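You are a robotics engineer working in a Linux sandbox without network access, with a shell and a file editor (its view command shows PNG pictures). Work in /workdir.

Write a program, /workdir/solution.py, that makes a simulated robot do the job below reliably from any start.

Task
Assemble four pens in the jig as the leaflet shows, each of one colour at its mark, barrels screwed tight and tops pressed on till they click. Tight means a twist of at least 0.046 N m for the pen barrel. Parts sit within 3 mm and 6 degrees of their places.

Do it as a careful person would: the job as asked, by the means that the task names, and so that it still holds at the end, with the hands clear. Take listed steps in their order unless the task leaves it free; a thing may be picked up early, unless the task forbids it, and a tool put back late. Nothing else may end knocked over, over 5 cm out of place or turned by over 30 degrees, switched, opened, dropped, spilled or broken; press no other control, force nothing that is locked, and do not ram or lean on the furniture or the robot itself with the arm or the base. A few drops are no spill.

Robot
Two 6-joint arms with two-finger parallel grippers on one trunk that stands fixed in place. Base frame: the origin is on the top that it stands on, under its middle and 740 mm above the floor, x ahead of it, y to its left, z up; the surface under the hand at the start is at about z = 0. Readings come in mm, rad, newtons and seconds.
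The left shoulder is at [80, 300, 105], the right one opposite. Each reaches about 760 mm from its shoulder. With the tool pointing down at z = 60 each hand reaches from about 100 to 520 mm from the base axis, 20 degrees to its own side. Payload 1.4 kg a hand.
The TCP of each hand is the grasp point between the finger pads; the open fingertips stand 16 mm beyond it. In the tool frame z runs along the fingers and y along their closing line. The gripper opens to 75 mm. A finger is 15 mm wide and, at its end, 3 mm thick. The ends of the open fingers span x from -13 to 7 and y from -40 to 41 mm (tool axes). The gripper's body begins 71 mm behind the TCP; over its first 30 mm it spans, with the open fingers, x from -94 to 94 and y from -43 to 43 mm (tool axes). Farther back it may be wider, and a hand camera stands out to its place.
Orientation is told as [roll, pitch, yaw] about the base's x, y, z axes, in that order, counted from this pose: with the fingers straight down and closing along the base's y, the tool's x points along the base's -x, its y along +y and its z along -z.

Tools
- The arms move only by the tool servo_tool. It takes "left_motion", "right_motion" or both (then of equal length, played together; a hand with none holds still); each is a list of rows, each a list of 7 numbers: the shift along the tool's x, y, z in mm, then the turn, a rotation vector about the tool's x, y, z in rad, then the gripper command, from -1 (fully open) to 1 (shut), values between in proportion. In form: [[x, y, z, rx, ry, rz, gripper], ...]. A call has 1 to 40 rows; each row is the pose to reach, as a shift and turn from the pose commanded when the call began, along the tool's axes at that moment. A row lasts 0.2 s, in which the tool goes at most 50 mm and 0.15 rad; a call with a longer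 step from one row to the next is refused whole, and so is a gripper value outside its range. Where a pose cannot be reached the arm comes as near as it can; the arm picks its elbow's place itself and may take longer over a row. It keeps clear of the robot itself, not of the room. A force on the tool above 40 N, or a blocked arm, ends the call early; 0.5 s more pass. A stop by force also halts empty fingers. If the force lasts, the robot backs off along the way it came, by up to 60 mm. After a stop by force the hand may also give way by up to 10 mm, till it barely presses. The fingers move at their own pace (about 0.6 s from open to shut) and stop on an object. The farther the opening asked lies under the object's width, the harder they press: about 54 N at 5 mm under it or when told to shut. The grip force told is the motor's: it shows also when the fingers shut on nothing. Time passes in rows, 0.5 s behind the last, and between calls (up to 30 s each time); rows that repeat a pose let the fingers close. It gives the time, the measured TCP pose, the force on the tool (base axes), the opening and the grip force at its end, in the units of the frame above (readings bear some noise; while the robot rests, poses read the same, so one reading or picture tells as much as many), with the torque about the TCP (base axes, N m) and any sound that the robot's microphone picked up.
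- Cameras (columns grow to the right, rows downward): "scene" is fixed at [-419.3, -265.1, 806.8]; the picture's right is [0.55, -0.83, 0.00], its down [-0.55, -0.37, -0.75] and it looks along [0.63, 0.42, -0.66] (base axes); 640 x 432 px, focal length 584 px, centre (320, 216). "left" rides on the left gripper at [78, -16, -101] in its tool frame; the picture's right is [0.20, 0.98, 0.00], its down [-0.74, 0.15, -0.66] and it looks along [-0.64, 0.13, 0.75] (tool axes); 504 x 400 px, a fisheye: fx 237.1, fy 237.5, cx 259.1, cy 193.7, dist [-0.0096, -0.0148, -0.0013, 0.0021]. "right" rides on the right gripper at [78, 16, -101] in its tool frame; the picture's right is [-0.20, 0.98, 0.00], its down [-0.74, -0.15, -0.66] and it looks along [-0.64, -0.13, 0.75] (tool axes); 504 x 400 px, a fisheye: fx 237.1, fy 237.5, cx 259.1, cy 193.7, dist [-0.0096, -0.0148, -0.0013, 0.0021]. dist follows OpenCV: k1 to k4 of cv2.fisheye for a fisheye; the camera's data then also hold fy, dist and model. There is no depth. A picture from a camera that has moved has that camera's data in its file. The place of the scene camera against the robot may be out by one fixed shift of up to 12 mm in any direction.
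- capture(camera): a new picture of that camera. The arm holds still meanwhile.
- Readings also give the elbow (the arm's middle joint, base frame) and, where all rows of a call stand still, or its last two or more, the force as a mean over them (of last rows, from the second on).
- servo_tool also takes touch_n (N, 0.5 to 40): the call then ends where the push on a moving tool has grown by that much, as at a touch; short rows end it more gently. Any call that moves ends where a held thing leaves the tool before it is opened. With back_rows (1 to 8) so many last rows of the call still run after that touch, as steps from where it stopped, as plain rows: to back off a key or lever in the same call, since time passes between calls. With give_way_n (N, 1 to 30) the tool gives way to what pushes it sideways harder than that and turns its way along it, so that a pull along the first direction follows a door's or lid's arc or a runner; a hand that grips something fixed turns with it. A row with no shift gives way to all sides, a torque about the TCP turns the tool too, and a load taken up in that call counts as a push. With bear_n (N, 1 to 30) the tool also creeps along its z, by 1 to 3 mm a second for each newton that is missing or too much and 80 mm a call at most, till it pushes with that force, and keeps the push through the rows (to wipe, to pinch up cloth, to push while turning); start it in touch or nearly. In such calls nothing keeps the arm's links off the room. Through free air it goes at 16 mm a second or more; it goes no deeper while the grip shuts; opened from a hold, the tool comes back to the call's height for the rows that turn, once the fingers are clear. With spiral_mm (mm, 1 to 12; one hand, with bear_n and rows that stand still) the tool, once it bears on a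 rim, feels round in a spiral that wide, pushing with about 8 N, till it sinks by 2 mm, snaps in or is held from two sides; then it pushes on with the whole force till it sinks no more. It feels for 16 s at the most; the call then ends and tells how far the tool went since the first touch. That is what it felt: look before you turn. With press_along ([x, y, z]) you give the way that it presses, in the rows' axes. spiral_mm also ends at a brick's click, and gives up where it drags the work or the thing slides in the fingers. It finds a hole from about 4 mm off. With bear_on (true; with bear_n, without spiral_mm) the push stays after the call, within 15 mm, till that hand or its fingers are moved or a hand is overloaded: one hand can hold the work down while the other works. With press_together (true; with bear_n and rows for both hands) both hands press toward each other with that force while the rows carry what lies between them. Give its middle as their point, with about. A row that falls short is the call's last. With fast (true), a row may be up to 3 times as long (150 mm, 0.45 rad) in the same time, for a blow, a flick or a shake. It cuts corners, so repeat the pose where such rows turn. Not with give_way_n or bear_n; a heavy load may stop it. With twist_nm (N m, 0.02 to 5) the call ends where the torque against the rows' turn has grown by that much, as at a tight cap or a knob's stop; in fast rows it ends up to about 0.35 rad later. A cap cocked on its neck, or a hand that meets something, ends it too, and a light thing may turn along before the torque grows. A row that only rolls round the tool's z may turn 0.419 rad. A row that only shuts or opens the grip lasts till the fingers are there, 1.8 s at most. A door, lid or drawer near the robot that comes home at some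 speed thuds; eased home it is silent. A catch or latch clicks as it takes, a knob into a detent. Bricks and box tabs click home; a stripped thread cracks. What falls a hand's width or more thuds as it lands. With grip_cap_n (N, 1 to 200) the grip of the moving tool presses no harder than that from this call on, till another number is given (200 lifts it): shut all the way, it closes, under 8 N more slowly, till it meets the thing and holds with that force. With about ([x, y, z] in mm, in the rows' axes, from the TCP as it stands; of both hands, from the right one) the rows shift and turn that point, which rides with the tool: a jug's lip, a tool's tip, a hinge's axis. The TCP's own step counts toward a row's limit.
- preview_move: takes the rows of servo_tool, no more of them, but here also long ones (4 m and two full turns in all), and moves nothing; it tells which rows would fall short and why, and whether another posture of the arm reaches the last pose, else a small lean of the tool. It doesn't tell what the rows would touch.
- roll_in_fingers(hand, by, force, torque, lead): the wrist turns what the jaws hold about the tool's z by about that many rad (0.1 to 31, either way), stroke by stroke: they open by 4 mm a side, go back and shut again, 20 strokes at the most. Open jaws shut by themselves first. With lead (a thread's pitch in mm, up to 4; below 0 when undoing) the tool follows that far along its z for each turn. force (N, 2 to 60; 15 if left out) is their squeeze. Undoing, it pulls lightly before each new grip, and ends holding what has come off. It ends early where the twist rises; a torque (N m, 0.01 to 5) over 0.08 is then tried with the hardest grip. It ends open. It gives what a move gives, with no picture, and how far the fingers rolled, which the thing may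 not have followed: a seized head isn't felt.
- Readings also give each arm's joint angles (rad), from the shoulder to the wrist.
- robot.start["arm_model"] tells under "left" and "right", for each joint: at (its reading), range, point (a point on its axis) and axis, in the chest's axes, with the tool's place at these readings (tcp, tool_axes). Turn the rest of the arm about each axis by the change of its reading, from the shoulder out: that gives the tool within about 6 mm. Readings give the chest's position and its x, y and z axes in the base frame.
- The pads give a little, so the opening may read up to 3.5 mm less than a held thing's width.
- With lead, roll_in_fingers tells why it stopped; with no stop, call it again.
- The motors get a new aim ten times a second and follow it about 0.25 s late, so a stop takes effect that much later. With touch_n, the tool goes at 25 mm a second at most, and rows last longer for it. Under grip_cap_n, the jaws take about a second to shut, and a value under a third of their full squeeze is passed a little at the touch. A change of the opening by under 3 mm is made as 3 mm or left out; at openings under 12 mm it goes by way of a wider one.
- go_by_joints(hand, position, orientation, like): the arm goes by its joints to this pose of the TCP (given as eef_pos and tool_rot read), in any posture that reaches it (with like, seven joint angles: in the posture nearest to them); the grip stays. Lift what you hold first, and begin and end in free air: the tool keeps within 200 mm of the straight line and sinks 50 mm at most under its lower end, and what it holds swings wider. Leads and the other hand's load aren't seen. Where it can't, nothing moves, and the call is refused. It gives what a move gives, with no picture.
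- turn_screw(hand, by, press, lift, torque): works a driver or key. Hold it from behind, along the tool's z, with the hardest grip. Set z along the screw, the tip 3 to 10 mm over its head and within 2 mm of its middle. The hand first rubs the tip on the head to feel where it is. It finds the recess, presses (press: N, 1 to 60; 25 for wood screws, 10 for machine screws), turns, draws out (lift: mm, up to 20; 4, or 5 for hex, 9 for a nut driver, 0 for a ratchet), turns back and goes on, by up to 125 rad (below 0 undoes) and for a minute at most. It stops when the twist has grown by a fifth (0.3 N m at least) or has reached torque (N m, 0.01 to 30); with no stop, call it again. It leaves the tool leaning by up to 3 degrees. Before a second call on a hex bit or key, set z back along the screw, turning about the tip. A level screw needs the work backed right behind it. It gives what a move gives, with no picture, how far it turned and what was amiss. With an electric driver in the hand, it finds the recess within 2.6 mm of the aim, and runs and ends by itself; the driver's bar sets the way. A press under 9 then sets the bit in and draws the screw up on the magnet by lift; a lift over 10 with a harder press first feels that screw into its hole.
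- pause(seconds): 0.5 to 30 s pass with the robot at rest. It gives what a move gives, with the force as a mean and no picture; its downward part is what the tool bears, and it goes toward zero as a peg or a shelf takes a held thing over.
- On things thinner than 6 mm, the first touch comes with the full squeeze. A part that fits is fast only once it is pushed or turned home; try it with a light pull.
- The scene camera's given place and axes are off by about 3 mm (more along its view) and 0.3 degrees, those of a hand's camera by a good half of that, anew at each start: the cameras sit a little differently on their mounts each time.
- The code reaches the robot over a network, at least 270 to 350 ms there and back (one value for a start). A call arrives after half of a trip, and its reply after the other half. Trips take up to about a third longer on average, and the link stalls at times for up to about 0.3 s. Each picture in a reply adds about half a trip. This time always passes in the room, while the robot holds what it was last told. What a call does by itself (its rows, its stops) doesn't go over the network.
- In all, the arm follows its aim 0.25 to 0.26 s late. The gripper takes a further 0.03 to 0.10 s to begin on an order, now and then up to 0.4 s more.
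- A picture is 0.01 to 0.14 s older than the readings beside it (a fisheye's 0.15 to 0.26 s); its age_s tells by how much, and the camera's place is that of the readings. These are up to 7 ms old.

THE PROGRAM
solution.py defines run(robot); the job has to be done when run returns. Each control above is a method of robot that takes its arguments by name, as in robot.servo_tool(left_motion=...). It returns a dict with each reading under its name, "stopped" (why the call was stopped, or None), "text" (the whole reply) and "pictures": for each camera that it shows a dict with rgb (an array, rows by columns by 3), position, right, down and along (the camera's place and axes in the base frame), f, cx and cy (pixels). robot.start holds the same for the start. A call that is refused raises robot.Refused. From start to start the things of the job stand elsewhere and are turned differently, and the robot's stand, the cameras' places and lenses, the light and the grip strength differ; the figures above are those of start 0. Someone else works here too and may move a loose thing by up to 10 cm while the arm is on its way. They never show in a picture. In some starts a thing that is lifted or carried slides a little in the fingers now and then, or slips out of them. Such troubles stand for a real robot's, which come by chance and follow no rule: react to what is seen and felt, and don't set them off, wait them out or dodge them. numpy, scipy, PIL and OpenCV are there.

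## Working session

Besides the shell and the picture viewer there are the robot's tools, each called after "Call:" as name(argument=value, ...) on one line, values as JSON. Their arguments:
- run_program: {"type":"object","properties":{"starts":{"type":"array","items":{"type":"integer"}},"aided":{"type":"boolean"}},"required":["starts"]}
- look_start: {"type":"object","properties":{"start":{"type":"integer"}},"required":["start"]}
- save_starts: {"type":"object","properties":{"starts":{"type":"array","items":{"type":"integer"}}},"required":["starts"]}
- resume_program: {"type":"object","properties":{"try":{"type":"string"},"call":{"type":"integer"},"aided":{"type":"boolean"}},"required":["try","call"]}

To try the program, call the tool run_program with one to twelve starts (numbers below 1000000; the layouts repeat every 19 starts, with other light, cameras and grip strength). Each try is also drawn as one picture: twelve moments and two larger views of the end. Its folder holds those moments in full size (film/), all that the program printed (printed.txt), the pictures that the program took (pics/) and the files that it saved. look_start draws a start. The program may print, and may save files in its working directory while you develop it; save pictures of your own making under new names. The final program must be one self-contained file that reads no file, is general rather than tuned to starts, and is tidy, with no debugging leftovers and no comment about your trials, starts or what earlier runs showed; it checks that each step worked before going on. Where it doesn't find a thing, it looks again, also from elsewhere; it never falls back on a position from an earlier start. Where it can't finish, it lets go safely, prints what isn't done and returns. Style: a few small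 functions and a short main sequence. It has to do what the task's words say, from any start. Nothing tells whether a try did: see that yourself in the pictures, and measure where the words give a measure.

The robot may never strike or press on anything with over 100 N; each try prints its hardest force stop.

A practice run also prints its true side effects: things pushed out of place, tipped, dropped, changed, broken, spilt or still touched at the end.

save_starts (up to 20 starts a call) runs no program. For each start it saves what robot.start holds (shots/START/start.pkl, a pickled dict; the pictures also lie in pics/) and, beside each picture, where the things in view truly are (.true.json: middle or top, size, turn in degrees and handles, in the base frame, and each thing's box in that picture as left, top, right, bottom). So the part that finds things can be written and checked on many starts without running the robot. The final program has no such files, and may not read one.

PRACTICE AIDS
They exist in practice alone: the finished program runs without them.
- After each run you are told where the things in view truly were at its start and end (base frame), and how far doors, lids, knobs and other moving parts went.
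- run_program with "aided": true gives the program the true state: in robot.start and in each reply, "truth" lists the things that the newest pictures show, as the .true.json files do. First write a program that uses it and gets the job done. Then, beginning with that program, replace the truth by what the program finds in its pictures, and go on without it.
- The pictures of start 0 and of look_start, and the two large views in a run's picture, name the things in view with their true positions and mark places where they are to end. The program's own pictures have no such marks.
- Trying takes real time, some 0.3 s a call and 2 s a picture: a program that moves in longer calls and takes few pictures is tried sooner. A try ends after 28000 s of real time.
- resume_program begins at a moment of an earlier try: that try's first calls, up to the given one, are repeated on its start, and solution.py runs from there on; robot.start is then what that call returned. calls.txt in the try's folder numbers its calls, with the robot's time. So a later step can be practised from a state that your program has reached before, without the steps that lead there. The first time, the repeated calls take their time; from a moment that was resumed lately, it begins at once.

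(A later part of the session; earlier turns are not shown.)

View /tmp/a.png

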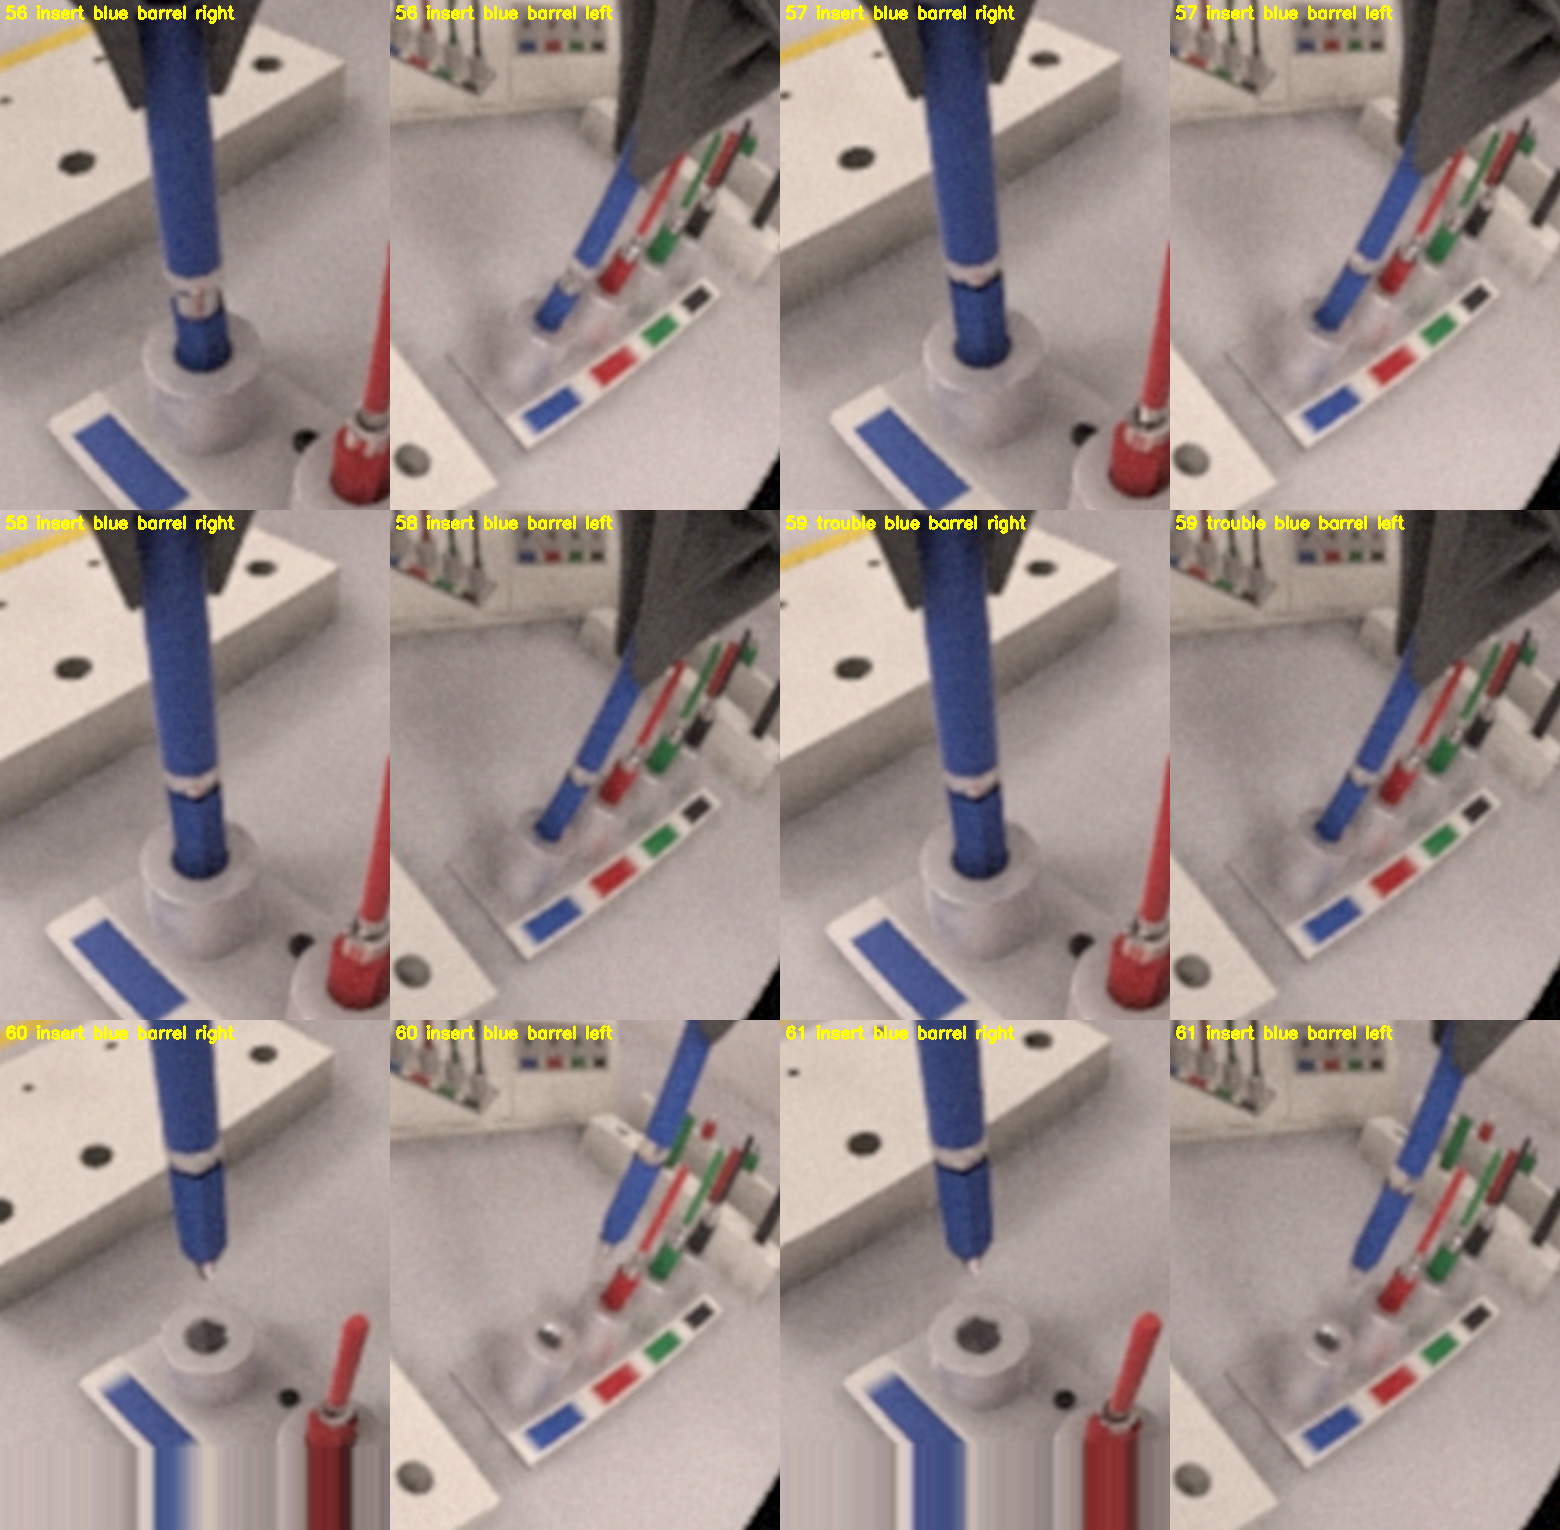

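```bash
cd /workdir/runs && for s in 13 19 21 25 27 28 29 31 33; do echo "== $s"; grep -E "^(INSERT .* barrel|  lower (60|55) |  WOBBLE|[a-z]+ barrel:|  match)" 017_start$s/trace.txt | awk '/^INSERT/{p=1; printf "\n%s %s: ", $2,$3; next} p&&/lower/{printf "L%s:%s ", $2,$4} p&&/WOBBLE/{printf "W "} p&&/barrel:/{printf "<%s> ", $0} p&&/match/{printf "%s", substr($0,8,32); p=0}'; echo; done | cut -c1-260
```

```text
== 13

blue barrel: L60:4.9 L60:0.5 W L55:4.9  [0.84 0.83 0.79 0.76 0.73 0.7  
red barrel: L60:3.8 L60:4.0 W L60:-0.4 L60:-0.4 W L55:4.2  [0.83 0.81 0.78 0.75 0.71 0.68 
green barrel: L60:4.2 L60:0.5 W L55:3.8  [0.83 0.81 0.77 0.73 0.69 0.66 
black barrel: L60:3.3 L60:3.6 W L60:3.6 L60:0.7 W L55:3.8  [0.89 0.86 0.81 0.77 0.73 0.69 
== 19

blue barrel: L60:5.1 L60:5.2 W L60:4.9 L60:5.2 W L60:4.4 L60:1.7 W L55:4.8  [0.89 0.85 0.81 0.77 0.72 0.69 
red barrel: L60:4.0 L60:4.2 W L60:4.3 L60:4.6 W L60:4.4 L60:2.8 W L55:4.7  [0.87 0.85 0.8  0.76 0.72 0.68 
green barrel: L60:3.9 L60:1.6 W L55:4.3  [0.85 0.82 0.78 0.74 0.7  0.67 
black barrel: L60:0.3 L60:1.7 W L55:4.2  [0.91 0.88 0.84 0.8  0.76 0.72 
== 21

blue barrel: L60:4.4 L60:2.5 W L55:4.9  [0.88 0.86 0.82 0.78 0.74 0.71 
red barrel: L60:4.0 L60:4.2 W L60:4.1 L60:1.4 W L55:4.4  [0.88 0.85 0.82 0.78 0.75 0.71 
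green barrel: L60:3.7 L60:0.8 W L55:4.1  [0.86 0.84 0.81 0.77 0.74 0.71 
black barrel: L60:3.5 L60:-0.4 W L55:3.9  [0.9  0.89 0.85 0.81 0.78 0.74 
== 25

blue barrel: L60:4.2 L60:1.5 W L55:4.9  [0.82 0.82 0.79 0.76 0.72 0.69 
red barrel: L60:4.5 L60:-0.0 W L55:4.5  [0.85 0.84 0.81 0.78 0.75 0.73 
green barrel: L60:3.9 L60:3.9 W L60:4.4 L60:4.4 W L60:-0.5 L60:-0.5 W L55:4.3  [0.85 0.83 0.8  0.76 0.73 0.7  
black barrel: L60:3.8 L60:3.8 W L60:3.5 L60:3.9 W L60:3.0 L60:3.1 W <black barrel: it does not go in> 
black barrel: L60:1.3 L60:3.8 W L60:-0.6 L60:4.0 W L60:0.7 L60:2.7 W L55:3.9  [0.9  0.87 0.82 0.78 0.74 0.7  
== 27

blue barrel: L60:1.1 L60:4.7 W L60:3.0 L60:4.0 W L60:0.2 L60:3.4 W <blue barrel: it does not go in> 
blue barrel: <blue barrel: the hand does not come to rest over its pen> 
blue barrel: <blue barrel: the hand does not come to rest over its pen> 
blue barrel: <blue barrel: the hand does not come to rest over its pen> 
red barrel: L60:4.4 L60:4.6 W L60:4.2 L60:0.6 W L55:4.6  [0.85 0.83 0.79 0.76 0.73 0.7  
green barrel: L60:3.8 L60:0.1 W L55:4.2  [0.84 0.83 0.79 0.75 0.72 0.69 
black barrel: L60:3.9 L60:3.9 W L60:-0.4 L60:0.3 W L55:4.1  [0.87 0.86 0.83 0.78 0.75 0.71 
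== 28

blue barrel: L60:0.4 L60:3.9 W L60:2.8 L60:3.5 W L60:0.5 L60:3.1 W <blue barrel: it does not go in> 
blue barrel: <blue barrel: the hand does not come to rest over its pen> 
blue barrel: <blue barrel: the hand does not come to rest over its pen> 
blue barrel: <blue barrel: the hand does not come to rest over its pen> <red barrel: the hand does not come to rest at it> 
red barrel: L60:2.2 L60:2.7 W L55:4.5  [0.85 0.82 0.78 0.74 0.7  0.67 
green barrel: L60:4.7 L60:1.2 W L55:4.9  [0.82 0.8  0.76 0.72 0.69 0.66 
black barrel: L60:3.8 L60:3.8 W L60:4.1 L60:4.0 W L60:3.8 L60:4.1 W <black barrel: it does not go in> 
black barrel: L60:4.4 L60:4.4 W L60:4.0 L60:4.0 W L60:3.7 L60:3.8 W <black barrel: it does not go in> 
black barrel: L60:3.6 L60:3.6 W L60:4.0 L60:4.1 W L60:3.9 L60:4.1 W <black barrel: it does not go in> 
black barrel: L60:4.1 L60:4.2 W L60:4.4 L60:4.5 W L60:3.9 L60:3.9 W <black barrel: it does not go in>  [0.81 0.72 0.57 0.44 0.32 0.24 
== 29

blue barrel: L60:4.6 L60:4.7 W L60:4.0 L60:4.5 W L60:4.5 L60:4.9 W <blue barrel: it does not go in> 
blue barrel: L60:3.0 L60:2.4 W L55:4.7  [0.87 0.84 0.8  0.76 0.71 0.68 
red barrel: L60:-0.3 L60:0.7 W L55:4.2  [0.83 0.81 0.77 0.73 0.7  0.66 
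black barrel: L60:3.8 L60:4.2 W L60:4.1 L60:-0.2 W L55:4.2  [0.87 0.85 0.82 0.78 0.74 0.7  
== 31

blue barrel: L60:0.1 L60:4.0 W L60:1.9 L60:3.8 W L60:2.4 L60:3.2 W <blue barrel: it does not go in> 
blue barrel: <blue barrel: the hand does not come to rest over its pen> 
blue barrel: <blue barrel: the hand does not come to rest over its pen> 
blue barrel: <blue barrel: the hand does not come to rest over its pen> 
red barrel: L60:4.0 L60:4.3 W L60:4.4 L60:4.7 W L60:-0.1 L60:3.0 W <red barrel: it does not go in> 
red barrel: <red barrel: the hand does not come to rest over its pen> 
red barrel: <red barrel: the hand does not come to rest over its pen> 
red barrel: <red barrel: the hand does not come to rest over its pen> 
green barrel: L60:4.9 L60:2.0 W L55:5.0  [0.84 0.83 0.79 0.75 0.72 0.68 
black barrel: L60:3.6 L60:4.0 W L60:3.8 L60:3.9 W L60:3.7 L60:1.2 W L55:3.7  [0.88 0.86 0.83 0.79 0.75 0.72 
== 33

blue barrel: L60:4.9 L60:5.1 W L60:4.3 L60:2.1 W L55:4.7  [0.87 0.84 0.8  0.76 0.72 0.68 
red barrel: L60:-0.3 L60:1.8 W L55:4.3  [0.88 0.84 0.8  0.76 0.72 0.68 
green barrel: L60:-0.1 L60:0.7 W L55:4.1  [0.84 0.82 0.78 0.74 0.71 0.68 
black barrel: L60:4.0 L60:4.0 W L60:4.2 L60:-0.0 W L55:4.4  [0.89 0.87 0.84 0.8  0.75 0.72 
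```

```bash
cd /workdir/runs && grep -A62 "SCREW blue" 017_start25/trace.txt | cut -c1-200 | grep -E "roll 0|SCREW|tight" | head -30; for s in 13 19 21 25 27 28 29 31 33; do echo "== $s"; awk '/^SCREW/{printf "\n%s: ", $2} /roll 0/{printf "%.0f ", $4*1000}' 017_start$s/trace.txt; echo; done
```

```text
SCREW blue barrel call 457 robot None real 1642
    roll 0 (28,) -0.105 [0.84 1.13 1.55] [  1.  -6.   1.   1.  10. -10.] 12.6 26.8
    roll 0 (28,) -0.1 [ 0.56 -0.91  0.97] [  3.  -5.   1.  -3.   1. -10.] 12.6 23.7
    roll 0 (28,) -0.114 [0.94 0.42 0.36] [ -0.  -1.   0.  -1.   4. -11.] 12.6 25.6
    roll 0 (28,) -0.079 [ 0.41 -0.29  1.94] [ 6. -3. -3.  4.  9. -8.] 12.6 28.3
    roll 0 (28,) -0.137 [1.01 0.01 0.77] [  0.  -1.  -2.   1.   3. -14.] 12.6 28.7
    roll 0 (28,) -0.152 [0.71 0.22 2.1 ] [  1.  -5.  -3.   4.   4. -15.] 12.6 25.3
    roll 0 (28,) -0.066 [0.54 0.54 0.99] [ 1. -5.  2. -1.  5. -7.] 12.6 25.2
    roll 0 (38,) -0.01 [0.22 0.03 1.08] [  2. -10.   5.  -6.   3.  -1.] 12.2 34.0
    roll 0 (38,) -0.053 [0.91 1.05 1.58] [-3. -3. -3.  3.  3. -5.] 12.6 31.2
    roll 0 (38,) -0.067 [0.6  0.85 1.44] [-2. -7.  1. -1.  2. -7.] 12.6 29.9
    roll 0 (38,) -0.056 [0.47 0.55 1.43] [-1. -6.  0. -0.  2. -6.] 12.2 30.9
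    roll 0 (38,) -0.033 [0.78 1.05 1.49] [-1. -6.  0. -0.  6. -3.] 12.2 31.0
    roll 0 (38,) -0.101 [0.92 1.04 1.23] [ -4.  -5.   0.  -0.   2. -10.] 12.6 29.9
    roll 0 (38,) -0.095 [1.   0.74 1.21] [-3. -4. -1.  1.  2. -9.] 12.2 29.8
    roll 0 (38,) -0.104 [0.94 1.25 1.95] [ -4.  -8.  -0.   1.   3. -10.] 12.6 29.1
    roll 0 (38,) -0.048 [0.57 0.54 0.94] [-1. -6.  2. -3.  2. -5.] 12.2 33.3
    roll 0 (38,) -0.081 [0.84 1.25 1.57] [-4. -9.  3. -2.  3. -8.] 12.2 33.4
    roll 0 (38,) -0.101 [0.91 0.74 1.77] [ -4.  -7.  -0.  -0.   1. -10.] 12.2 34.7
    roll 0 (38,) -0.061 [1.14 1.16 0.97] [-5. -1. -3.  2.  2. -6.] 12.2 34.0
    roll 0 (38,) -0.077 [0.82 1.05 1.54] [-3. -7.  1. -1.  2. -8.] 12.2 31.6
SCREW red barrel call 505 robot 1509.5 real 1846
    roll 0 (28,) -0.141 [ 0.13 -0.5   2.13] [  3.  -9.   1.  -0.   2. -14.] 12.6 24.5
    roll 0 (28,) -0.146 [ 0.33 -0.71  0.87] [  2.  -3.  -0.   0.   1. -15.] 12.6 25.0
    roll 0 (28,) -0.112 [ 0.19 -0.2   1.17] [  1. -10.   6.  -6.   0. -11.] 12.6 25.9
    roll 0 (28,) -0.178 [ 0.42 -0.42  0.68] [ -2.  -8.   4.  -5.  -4. -18.] 12.6 26.3
    roll 0 (28,) -0.135 [0.7  0.29 0.24] [  1.  -4.   4.  -3.   5. -14.] 12.6 27.5
    roll 0 (28,) -0.133 [-0.01 -1.31  0.61] [  3.  -4.   2.  -3.  -1. -13.] 12.9 24.0
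== 13

blue: -125 -112 -145 -133 -122 -81 -47 3 -25 
red: -167 -184 -127 -114 -143 -122 -74 -36 -43 
green: -170 -189 -135 -136 -151 -178 -86 -41 -3 
black: -112 -172 -145 -171 -167 -173 -69 -20 -30 
== 19

blue: -122 -116 -140 -147 -138 -155 -9 3 26 
red: -186 -152 -130 -138 -121 -167 -44 -11 22 
green: -134 -150 -132 -157 -122 -126 -6 -19 -38 
black: -126 -135 -124 -173 -123 -162 -83 -25 -16 
== 21

blue: -145 -158 -151 -132 -139 -157 -34 5 -4 
red: -149 -122 -151 -129 -147 -90 -44 -26 -24 
green: -112 -137 -106 -132 -116 -143 -64 -24 -13 
black: -140 -143 -112 -141 -125 -134 -39 -33 -23 
== 25

blue: -105 -100 -114 -79 -137 -152 -66 -10 -53 -67 -56 -33 -101 -95 -104 -48 -81 -101 -61 -77 
red: -141 -146 -112 -178 -135 -133 -71 -79 -63 -49 
green: -149 -139 -124 -167 -112 -136 -54 -27 -48 
black: -140 -120 -104 -164 -138 -168 -16 -14 24 
== 27

red: -120 -138 -139 -124 -152 -147 -27 13 19 
green: -150 -134 -131 -140 -131 -130 -12 20 41 
black: -114 -131 -118 -145 -177 -133 -53 -9 8 
== 28

red: -105 -163 -166 -144 -129 -148 -19 32 16 
green: -149 -107 -152 -120 -136 -150 -41 18 -13 
== 29

blue: -167 -149 -128 -164 -159 -112 -89 -57 -77 
red: -123 -146 -126 -181 -165 -156 -84 -70 -27 
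black: -134 -124 -99 -134 -96 -132 2 -10 -19 
== 31

green: -123 -101 -114 -129 -96 -113 -9 65 79 
black: -126 -121 -120 -123 -123 -116 2 36 36 
== 33

blue: -146 -122 -142 -187 -114 -125 -43 -19 -4 
red: -169 -152 -121 -147 -116 -112 -45 22 -6 
green: -131 -134 -119 -118 -126 -100 -54 -26 -53 
black: -111 -133 -148 -141 -139 -165 -85 -42 -33 
```

```bash
cd /workdir/dev && cat exp_barrel.py; grep -A40 "INSERT black barrel" ../runs/017_start28/trace.txt | grep -v settle | cut -c1-260 | head -70
```

```text
def tilted(bench, arm, part, height, offset=(0, 0), low=(0, 0), roll=0):
    """nose at axis + offset; the rim's side toward `low` (vector, rad) is lowest"""
    pose = carrying(bench, arm, part, height) @ arm.hold
    p = pose[:3, 3]
    turn = np.cross(Z, (*low, 0))
    return frame(p + (*offset, 0)) @ frame(turn=turn) @ frame(turn=Z * roll) @ frame(-p) @ pose @ inv(arm.hold)
def path_of(arm, poses):
    path = [arm.aim]
    for p in poses: path.append(arm.reach(p, path[-1] + arm.offset))
    return path[1:]
def unit(a): return np.array([np.cos(a), np.sin(a)])
def m_A(b, arm, part):
    lower(b, arm, part, 66, 1.5)
    down = (inv(arm.command)[:3, :3] @ (arm.command[:3, :3] @ arm.pose[:3, :3].T @ -Z)).tolist()
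    arm.read(arm.robot.servo_tool(**{arm.side + '_motion': [[0, 0, 0, 0, 0, 0, 1]] * 3}, bear_n=8, spiral_mm=3, press_along=down))
    print('  A text', [l for l in arm.reply['text'].splitlines() if 'eef' not in l and len(l) > 60][:4], arm.reply['stopped'], nose(arm, part))
    arm.resync()
def m_B(b, arm, part, tilt=0):
    low = unit(arm.heading(part.pose)) * tilt
    poses = [tilted(b, arm, part, h, low=low * s) for h, s in zip(np.linspace(69, 60, 6), (0.3, 0.6, 1, 1, 1, 1))]
    poses += [tilted(b, arm, part, 60, unit(k * np.pi / 4) * (0.3 + 2.5 * min(k, 60 - k) / 30), low) for k in range(60)]
    poses += [tilted(b, arm, part, 60, low=low * s) for s in (0.7, 0.4, 0)]
    arm.move(path_of(arm, poses))
def m_C(b, arm, part): m_B(b, arm, part, 0.07)
def m_D(b, arm, part):
    u = unit(arm.heading(part.pose))
    poses = [tilted(b, arm, part, h, 2 * u, 0.08 * u * s) for h, s in zip(np.linspace(69, 60, 8), (0.3, 0.6, 1, 1, 1, 1, 1, 1))]
    arm.move(path_of(arm, poses), rest=0)
    poses = [tilted(b, arm, part, 60, d * u, 0.08 * u) for d in np.linspace(2, -2.5, 14)]
    poses += [tilted(b, arm, part, 60, -2.5 * u * s, 0.08 * u * s) for s in np.linspace(1, 0, 8)]
    arm.move(path_of(arm, poses), shake=0.8)
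def m_E(b, arm, part, off=0.0, tilt=0.08, h=60):
    poses = [tilted(b, arm, part, z) for z in np.linspace(69, h, 5)]
    for k in range(33):
        s = min(1, (k + 1) / 3, (32 - k) / 8); u = unit(k * np.pi / 5)
        poses.append(tilted(b, arm, part, h, off * u * s, tilt * u * s))
    arm.move(path_of(arm, poses), rest=1)
def m_G(b, arm, part): m_E(b, arm, part, off=-1.5)
def m_F(b, arm, part):
    poses = [tilted(b, arm, part, z) for z in np.linspace(69, 60, 6)]
    poses += [tilted(b, arm, part, 60, roll=0.35 * np.sin(k * np.pi / 12)) for k in range(25)]
    arm.move(path_of(arm, poses), shake=0.8)
def _run(robot):
    bench = Bench(robot); bench.survey()
    colour = COLOURS[int(abs(robot.start['left_eef_pos'][2]) * 10) % 4]
    for kind in 'grip', 'refill': add(bench, bench.part(kind, colour))
    part = bench.part('barrel', colour); arm = pick(bench, part, 0); recipe = RECIPES['barrel']
    bench.go(arm, carrying(bench, arm, part, recipe.summit + HOVER))
    bench.stand_by(bench.other(arm), on_axis(bench, colour, recipe.summit))
    bench.look([arm, bench.other(arm)], colour)
    lead_in(bench, arm, part)
    res = {}
    for m in 'BCDEGFBCDEGFBCDEGFAAA':
        print(' METHOD', m)
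        try:
            line_up(bench, arm, part, 64, 1.0)
            globals()['m_' + m](bench, arm, part)
            z1 = nose(arm, part)[2]
            lower(bench, arm, part, 56, 1.5)
            bench.look([arm, bench.other(arm)], colour)
            t = truth_of(bench, part); ok = t[3][0] < 61.5
            print(' RESULT', m, ok, z1, t)
            res[m] = res.get(m, '') + '01'[ok]
            lower(bench, arm, part, 73, 3)
        except Trouble as e:
            print(m, e); back_off(bench, part); break
    print(arm.side, colour, res)
INSERT black barrel call 488 robot 1282.0 real 1665
  look 108 call 494 sup 136/1367 miss [-3.96 -1.19 62.98] lean [0.01 0.01] hold [ 2.23  0.05 -0.42] [-0.17 -0.01] pen [ 0.25 -0.14] foot 127.0 TRUE ([227.0, -64.0, 161.0], -76.0, 1, [126.0, 196.0])
  look 109 call 497 sup 135/1346 miss [-1.21  2.6  57.59] lean [-0.01 -0.  ] hold [ 2.27  0.05 -0.45] [-0.17 -0.  ] pen [ 0.18 -0.2 ] foot 121.6 TRUE ([229.0, -60.0, 156.0], -75.0, 0, [121.0, 191.0])
  lower 106 left -1.5 off [-0.59 -0.32] F [0.3, 1.5, -0.3] w 12.7
  lower 78 left -0.3 off [-0.46  0.1 ] F [-0.7, 1.3, -0.3] w 12.7
  look 110 call 502 sup 127/1226 miss [0.61 0.14 5.3 ] lean [0. 0.] hold [ 2.42  0.05 -0.63] [-0.17 -0.  ] pen [ 0.26 -0.95] foot 69.3 TRUE ([231.0, -64.0, 104.0], -76.0, 1, [69.0, 139.0])
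  lower 60 left 3.8 off [-0.17 -0.53] F [-0.7, -0.7, 1.5] w 12.7
  lower 60 left 3.8 off [0.24 0.62] F [-0.2, -0.9, 1.2] w 12.7
  WOBBLE 3.7790430459509423
  lower 71 left 2.2 off [0.64 0.59] F [-0.1, 0.2, -0.1] w 12.7
  look 111 call 509 sup 129/1228 miss [-0.11 -0.22  5.35] lean [-0. -0.] hold [ 2.41  0.04 -0.62] [-0.17 -0.  ] pen [ 0.   -0.94] foot 69.3 TRUE ([230.0, -64.0, 104.0], -76.0, 1, [69.0, 139.0])
  lower 60 left 4.1 off [0.4 0.1] F [1.2, 1.1, 4.1] w 12.7
  lower 60 left 4.0 off [0.6  1.51] F [-1.0, -1.7, -0.1] w 12.7
  WOBBLE 3.9601948729288097
  lower 71 left 1.4 off [0.4  0.59] F [0.1, -1.0, -0.7] w 12.7
  look 112 call 516 sup 127/1225 miss [-0.65 -0.16  5.93] lean [-0.  0.] hold [ 2.41  0.04 -0.61] [-0.17 -0.  ] pen [ 0.12 -0.35] foot 69.9 TRUE ([230.0, -64.0, 104.0], -76.0, 1, [69.0, 140.0])
  lower 60 left 3.8 off [-0.38 -0.57] F [1.5, 1.0, 4.3] w 12.7
  lower 60 left 4.1 off [0.54 0.19] F [-3.6, -4.4, -1.2] w 12.7
  WOBBLE 4.063169530872528
  lower 71 left 3.8 off [0.5 0.2] F [-0.8, -2.9, -1.3] w 12.7
black barrel: it does not go in
  truth scene [('pen barrel', [368.0, -160.0, 92.0], -106.0, 12), ('pen barrel', [230.0, 48.0, 94.0], -94.0, 0), ('pen barrel', [230.0, -9.0, 94.0], -70.0, 1), ('pen barrel', [231.0, -64.0, 110.0], -76.0, 0)]
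  truth left [('pen barrel', [368.0, -160.0, 92.0], -106.0, 12), ('pen barrel', [230.0, 48.0, 94.0], -94.0, 0), ('pen barrel', [230.0, -9.0, 94.0], -70.0, 1), ('pen barrel', [231.0, -64.0, 110.0], -76.0, 0)]
  truth right [('pen barrel', [368.0, -160.0, 92.0], -106.0, 12), ('pen barrel', [230.0, 48.0, 94.0], -94.0, 0), ('pen barrel', [230.0, -9.0, 94.0], -70.0, 1), ('pen barrel', [231.0, -64.0, 110.0], -76.0, 0)]
INSERT black barrel call 524 robot 1378.6 real 1773
  look 114 call 529 sup 135/1378 miss [-0.43 -0.82 65.  ] lean [ 0. -0.] hold [ 2.58  0.04 -0.87] [-0.17 -0.  ] pen [ 0.84 -0.04] foot 129.0 TRUE ([231.0, -63.0, 163.0], -76.0, 1, [128.0, 198.0])
  look 115 call 532 sup 130/1336 miss [ 2.15  1.81 58.33] lean [-0. -0.] hold [ 2.51  0.02 -0.77] [-0.17 -0.  ] pen [ 0.72 -0.1 ] foot 122.3 TRUE ([234.0, -61.0, 157.0], -76.0, 1, [122.0, 192.0])
  lower 106 left -1.5 off [0.25 0.6 ] F [0.1, 0.5, -0.8] w 12.7
  lower 78 left -1.2 off [-0.22  0.09] F [2.1, 3.0, 1.1] w 12.7
  look 116 call 537 sup 120/1205 miss [1.26 0.16 5.76] lean [-0.  0.] hold [ 2.58  0.04 -0.91] [-0.17 -0.  ] pen [ 0.73 -0.53] foot 69.8 TRUE ([233.0, -63.0, 104.0], -76.0, 1, [69.0, 139.0])
  lower 60 left 4.4 off [ 0.38 -0.64] F [0.0, 0.6, 3.4] w 12.7
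  lower 60 left 4.4 off [ 0.6 -0.4] F [-1.5, -1.5, -0.1] w 12.7
  WOBBLE 4.4082840100599014
  lower 71 left 2.0 off [ 0.38 -0.36] F [-1.9, -1.6, -1.1] w 12.7
  look 117 call 544 sup 122/1209 miss [0.85 0.42 5.36] lean [ 0. -0.] hold [ 2.69  0.08 -1.02] [-0.17 -0.  ] pen [ 0.6 -0.8] foot 69.3 TRUE ([232.0, -63.0, 104.0], -76.0, 1, [69.0, 139.0])
  lower 60 left 4.0 off [-0.7  -0.52] F [0.0, -0.2, 0.7] w 12.7
  lower 60 left 4.0 off [0.38 0.12] F [0.4, 0.2, 2.5] w 12.7
  WOBBLE 4.034272650556076
  lower 71 left 2.4 off [1.   0.95] F [-2.2, -3.1, -2.5] w 12.7
  look 118 call 551 sup 125/1206 miss [ 0.13 -0.2   5.81] lean [0. 0.] hold [ 2.54  0.06 -0.8 ] [-0.17 -0.  ] pen [ 0.24 -0.61] foot 69.8 TRUE ([231.0, -64.0, 104.0], -76.0, 1, [69.0, 140.0])
  lower 60 left 3.7 off [-0.26  0.06] F [1.0, -0.2, 2.8] w 12.7
  lower 60 left 3.8 off [0.21 1.11] F [0.0, -1.2, 0.6] w 12.7
  WOBBLE 3.8475155920395565
  lower 71 left 1.3 off [0.04 0.38] F [-1.1, -1.0, -1.1] w 12.7
black barrel: it does not go in
  truth scene [('pen barrel', [368.0, -160.0, 92.0], -106.0, 12), ('pen barrel', [230.0, 48.0, 94.0], -94.0, 0), ('pen barrel', [230.0, -9.0, 94.0], -70.0, 1), ('pen barrel', [230.0, -64.0, 107.0], -76.0, 0)]
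  truth left [('pen barrel', [368.0, -160.0, 92.0], -106.0, 12), ('pen barrel', [230.0, 48.0, 94.0], -94.0, 0), ('pen barrel', [230.0, -9.0, 94.0], -70.0, 1), ('pen barrel', [230.0, -64.0, 107.0], -76.0, 0)]
  truth right [('pen barrel', [368.0, -160.0, 92.0], -106.0, 12), ('pen barrel', [230.0, 48.0, 94.0], -94.0, 0), ('pen barrel', [230.0, -9.0, 94.0], -70.0, 1), ('pen barrel', [231.0, -64.0, 107.0], -76.0, 0)]
INSERT black barrel call 559 robot 1470.1 real 1880
  look 120 call 564 sup 135/1373 miss [-2.   -2.6  64.54] lean [0.01 0.  ] hold [ 2.66  0.07 -0.92] [-0.17 -0.  ] pen [0.69 0.26] foot 128.5 TRUE ([230.0, -65.0, 163.0], -76.0, 1, [128.0, 198.0])
  look 121 call 567 sup 130/1353 miss [ 1.24  1.77 57.37] lean [-0.  0.] hold [ 2.41  0.04 -0.57] [-0.18 -0.  ] pen [0.51 0.01] foot 121.4 TRUE ([233.0, -60.0, 156.0], -76.0, 1, [121.0, 191.0])
  lower 106 left -1.1 off [-0.16 -0.95] F [-0.5, -0.1, -1.0] w 12.7
  lower 78 left -1.1 off [-0.15 -0.22] F [1.8, 4.2, 1.3] w 12.7
  look 122 call 572 sup 119/1196 miss [1.1  0.59 6.23] lean [-0.  0.] hold [ 2.49  0.03 -0.74] [-0.18 -0.  ] pen [ 0.48 -0.05] foot 70.2 TRUE ([232.0, -62.0, 105.0], -76.0, 1, [70.0, 140.0])
  lower 60 left 3.6 off [-0.29 -1.12] F [-0.3, -1.5, 1.6] w 12.7
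  lower 60 left 3.6 off [-0.22 -0.35] F [0.5, -0.1, 0.9] w 12.7
  WOBBLE 3.565349729329313
  lower 71 left 2.5 off [0.11 1.01] F [-0.6, -2.7, -1.3] w 12.7
  look 123 call 579 sup 124/1213 miss [0.3  0.75 6.01] lean [-0. -0.] hold [ 2.63  0.06 -0.91] [-0.17 -0.  ] pen [ 0.75 -0.73] foot 70.0 TRUE ([232.0, -63.0, 105.0], -76.0, 1, [70.0, 140.0])
  lower 60 left 4.0 off [-0.04 -0.05] F [1.9, 3.5, 5.0] w 12.7
  lower 60 left 4.1 off [0.11 0.88] F [-2.3, -3.3, -1.9] w 12.7
  WOBBLE 4.143142669081897
  lower 71 left 3.8 off [-0.17  1.28] F [-0.3, -2.1, -0.7] w 12.7
  look 124 call 586 sup 126/1225 miss [-0.1  -0.49  5.9 ] lean [0. 0.] hold [ 2.52  0.04 -0.75] [-0.17 -0.  ] pen [ 0.68 -0.69] foot 69.9 TRUE ([231.0, -64.0, 104.0], -76.0, 1, [69.0, 140.0])
  lower 60 left 3.9 off [-0.22 -1.05] F [0.6, 1.9, 2.8] w 12.7
  lower 60 left 4.1 off [0.18 0.66] F [-2.3, -2.2, -0.1] w 12.7
  WOBBLE 4.07984829272381
  lower 71 left 1.9 off [0.4  0.16] F [-2.2, -2.2, -2.8] w 12.7
black barrel: it does not go in
  truth scene [('pen barrel', [368.0, -160.0, 92.0], -106.0, 12), ('pen barrel', [230.0, 48.0, 94.0], -94.0, 0), ('pen barrel', [230.0, -9.0, 94.0], -70.0, 1), ('pen barrel', [231.0, -64.0, 108.0], -76.0, 0)]
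```

```bash
cd /workdir/runs && for d in 016*; do echo "== $d"; grep -E "RESULT" $d/trace.txt | awk '{printf "%s:%s:%.1f ", $2, substr($3,1,1), $4}'; echo; grep -E "^(left|right) " $d/trace.txt; done; grep -B8 -A3 "RESULT E" 016_start*/trace.txt | grep -v settle | cut -c1-250 | head -40
```

```text
== 016_start0
B:T:60.3 C:T:59.6 D:T:59.2 E:T:59.4 G:T:59.4 F:T:59.8 B:T:59.6 C:T:59.5 D:T:59.7 E:T:59.3 G:T:59.7 F:T:59.7 B:T:59.1 C:T:59.6 D:T:59.5 E:T:59.3 G:T:59.4 F:T:59.7 A:T:58.4 A:T:59.2 A:T:59.5 
right green {'B': '111', 'C': '111', 'D': '111', 'E': '111', 'G': '111', 'F': '111', 'A': '111'}
== 016_start1
B:T:63.8 C:T:60.0 D:T:59.8 E:T:59.4 G:T:60.5 F:T:59.6 B:T:59.7 C:T:59.6 D:T:59.6 E:T:59.7 G:T:60.9 F:T:59.9 B:T:60.0 C:T:59.7 D:T:59.3 E:T:61.0 G:T:60.1 F:T:59.9 A:T:57.7 A:T:58.4 A:T:58.9 
right green {'B': '111', 'C': '111', 'D': '111', 'E': '111', 'G': '111', 'F': '111', 'A': '111'}
== 016_start12
B:T:60.2 C:T:59.6 D:T:59.4 E:T:62.9 G:T:59.7 F:T:59.7 B:T:60.3 C:T:59.4 D:T:59.6 E:T:60.0 G:T:60.4 F:T:59.3 B:T:60.5 C:T:59.5 D:T:59.4 E:T:62.1 G:T:59.5 F:T:59.7 A:T:56.9 A:T:58.2 A:T:58.2 
right red {'B': '111', 'C': '111', 'D': '111', 'E': '111', 'G': '111', 'F': '111', 'A': '111'}
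== 016_start2
B:T:60.4 C:T:59.3 D:T:59.8 E:T:59.3 G:T:59.2 F:T:59.6 B:T:60.6 C:T:59.4 D:T:59.8 E:T:61.0 G:T:61.2 F:T:59.4 B:T:61.4 C:F:63.9 D:F:64.0 E:T:59.5 G:T:59.4 F:T:60.3 A:T:57.7 A:T:58.9 A:T:58.9 
right red {'B': '111', 'C': '110', 'D': '110', 'E': '111', 'G': '111', 'F': '111', 'A': '111'}
== 016_start4
B:T:61.1 C:T:59.9 D:T:60.2 E:T:60.9 G:T:61.1 F:T:59.8 B:T:60.3 C:T:60.0 D:T:59.6 E:T:60.8 G:T:61.2 F:T:59.7 B:F:64.2 C:T:59.9 D:T:59.7 E:T:59.6 G:T:60.0 F:T:59.6 A:T:58.0 A:T:58.9 A:T:59.0 
right red {'B': '110', 'C': '111', 'D': '111', 'E': '111', 'G': '111', 'F': '111', 'A': '111'}
== 016_start6
B:T:61.3 C:T:60.5 D:T:60.4 E:T:60.3 G:T:60.6 F:T:60.8 B:T:61.1 C:T:61.0 D:T:60.6 E:T:60.7 G:T:60.2 F:T:60.3 B:T:61.1 C:T:61.2 D:T:60.5 E:T:61.2 G:T:60.9 F:T:60.3 A:T:57.2 A:T:57.2 A:T:56.8 
left blue {'B': '111', 'C': '111', 'D': '111', 'E': '111', 'G': '111', 'F': '111', 'A': '111'}
016_start0/trace.txt-  look 21 call 112 sup 114/1359 miss [-0.07 -0.14 -4.01] lean [-0.01 -0.01] hold [-1.47 -0.11 -2.59] [-0.24  0.  ] pen [ 0.19 -0.5 ] foot 60.0 TRUE ([230.0, -9.0, 94.0], -73.0, 1, [59.0, 129.0])
016_start0/trace.txt- RESULT D True 59.22950993204394 ([230.0, -9.0, 94.0], -73.0, 1, [59.0, 129.0])
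016_start0/trace.txt-  lower 73 left 1.2 off [-0.15  0.65] F [-2.1, -2.7, -2.5] w 12.7
016_start0/trace.txt- METHOD E
016_start0/trace.txt-  look 22 call 116 sup 119/1419 miss [-0.14  0.15  5.72] lean [0. 0.] hold [-1.49 -0.12 -1.89] [-0.25 -0.  ] pen [ 0.64 -0.39] foot 69.7 TRUE ([231.0, -8.0, 105.0], -73.0, 0, [70.0, 140.0])
016_start0/trace.txt-  lower 56 left 3.1 off [-0.85  0.08] F [0.3, -0.3, 0.6] w 12.7
016_start0/trace.txt-  look 23 call 120 sup 113/1352 miss [-0.05 -0.19 -3.89] lean [-0.01 -0.  ] hold [-1.57 -0.13 -2.79] [-0.25 -0.  ] pen [-0.02  0.04] foot 60.1 TRUE ([230.0, -8.0, 94.0], -73.0, 0, [59.0, 129.0])
016_start0/trace.txt: RESULT E True 59.44650217222983 ([230.0, -8.0, 94.0], -73.0, 0, [59.0, 129.0])
016_start0/trace.txt-  lower 73 left -0.4 off [ 0.07 -1.18] F [-2.9, -3.2, -2.7] w 12.7
016_start0/trace.txt- METHOD G
--
016_start0/trace.txt-  look 33 call 163 sup 112/1364 miss [-0.21 -0.05 -4.03] lean [-0.01 -0.01] hold [-1.2  -0.09 -2.62] [-0.26  0.  ] pen [ 0.35 -0.25] foot 60.0 TRUE ([230.0, -9.0, 94.0], -80.0, 1, [59.0, 129.0])
016_start0/trace.txt- RESULT D True 59.66829256333884 ([230.0, -9.0, 94.0], -80.0, 1, [59.0, 129.0])
016_start0/trace.txt-  lower 73 left 3.8 off [0.55 0.78] F [1.4, 0.0, 0.0] w 12.6
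016_start0/trace.txt- METHOD E
016_start0/trace.txt-  look 34 call 167 sup 118/1406 miss [-0.24 -0.09  6.31] lean [0. 0.] hold [-1.04 -0.07 -2.14] [-0.26  0.  ] pen [0.32 0.01] foot 70.3 TRUE ([230.0, -8.0, 105.0], -79.0, 0, [70.0, 140.0])
016_start0/trace.txt-  lower 56 left 3.0 off [-0.74  0.25] F [3.2, 1.5, 4.0] w 12.6
016_start0/trace.txt-  look 35 call 171 sup 116/1367 miss [-0.18  0.11 -4.27] lean [-0.   -0.01] hold [-0.84 -0.1  -2.58] [-0.25  0.  ] pen [ 0.6 -0.4] foot 59.7 TRUE ([230.0, -8.0, 94.0], -79.0, 1, [59.0, 129.0])
016_start0/trace.txt: RESULT E True 59.31444822794505 ([230.0, -8.0, 94.0], -79.0, 1, [59.0, 129.0])
016_start0/trace.txt-  lower 73 left -0.0 off [0.06 0.48] F [-2.1, -3.7, -3.3] w 12.6
016_start0/trace.txt- METHOD G
--
016_start0/trace.txt-  look 45 call 214 sup 115/1389 miss [-0.23  0.32 -4.17] lean [-0.01 -0.02] hold [-0.45 -0.11 -2.62] [-0.26  0.  ] pen [ 0.28 -0.71] foot 59.8 TRUE ([229.0, -9.0, 94.0], -88.0, 1, [59.0, 129.0])
016_start0/trace.txt- RESULT D True 59.45785200205535 ([229.0, -9.0, 94.0], -88.0, 1, [59.0, 129.0])
016_start0/trace.txt-  lower 73 left -1.5 off [-0.3  -0.28] F [-1.1, -1.7, -1.4] w 12.5
016_start0/trace.txt- METHOD E
016_start0/trace.txt-  look 46 call 218 sup 119/1434 miss [-0.06  0.03  5.51] lean [0. 0.] hold [-0.52 -0.11 -2.24] [-0.27  0.  ] pen [-0.07 -0.36] foot 69.5 TRUE ([230.0, -8.0, 104.0], -88.0, 0, [69.0, 139.0])
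016_start0/trace.txt-  lower 56 left 3.0 off [-0.57  0.53] F [1.0, 1.9, 3.1] w 12.5
016_start0/trace.txt-  look 47 call 222 sup 113/1374 miss [-0.12  0.28 -3.94] lean [-0.   -0.01] hold [-0.65 -0.14 -2.96] [-0.26 -0.  ] pen [ 0.14 -0.35] foot 60.1 TRUE ([230.0, -8.0, 94.0], -88.0, 0, [59.0, 129.0])
016_start0/trace.txt: RESULT E True 59.335953292798294 ([230.0, -8.0, 94.0], -88.0, 0, [59.0, 129.0])
016_start0/trace.txt-  lower 73 left 1.1 off [-0.18  0.02] F [-0.8, -3.7, -2.2] w 12.5
016_start0/trace.txt- METHOD G
--
016_start1/trace.txt-  look 21 call 110 sup 116/1359 miss [ 0.25  0.14 -4.06] lean [-0.01 -0.01] hold [-1.59 -0.19 -1.78] [-0.21  0.  ] pen [-0.24 -0.95] foot 59.9 TRUE ([230.0, -9.0, 94.0], -71.0, 1, [59.0, 129.0])
016_start1/trace.txt- RESULT D True 59.774737270943845 ([230.0, -9.0, 94.0], -71.0, 1, [59.0, 129.0])
016_start1/trace.txt-  lower 73 left 0.1 off [ 0.41 -0.25] F [-3.2, -5.5, -4.3] w 12.8
016_start1/trace.txt- METHOD E
016_start1/trace.txt-  look 22 call 114 sup 121/1394 miss [0.2  0.15 5.2 ] lean [0. 0.] hold [-1.72 -0.18 -1.09] [-0.22  0.  ] pen [ 0.01 -0.8 ] foot 69.2 TRUE ([231.0, -8.0, 104.0], -72.0, 1, [69.0, 139.0])
016_start1/trace.txt-  lower 56 left 3.0 off [-0.38  0.08] F [0.8, 0.6, 2.0] w 12.8
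016_start1/trace.txt-  look 23 call 118 sup 117/1361 miss [ 0.24  0.08 -4.29] lean [-0.   -0.01] hold [-1.45 -0.16 -1.66] [-0.21  0.  ] pen [ 0.1  -0.68] foot 59.7 TRUE ([230.0, -9.0, 94.0], -71.0, 1, [59.0, 129.0])
```

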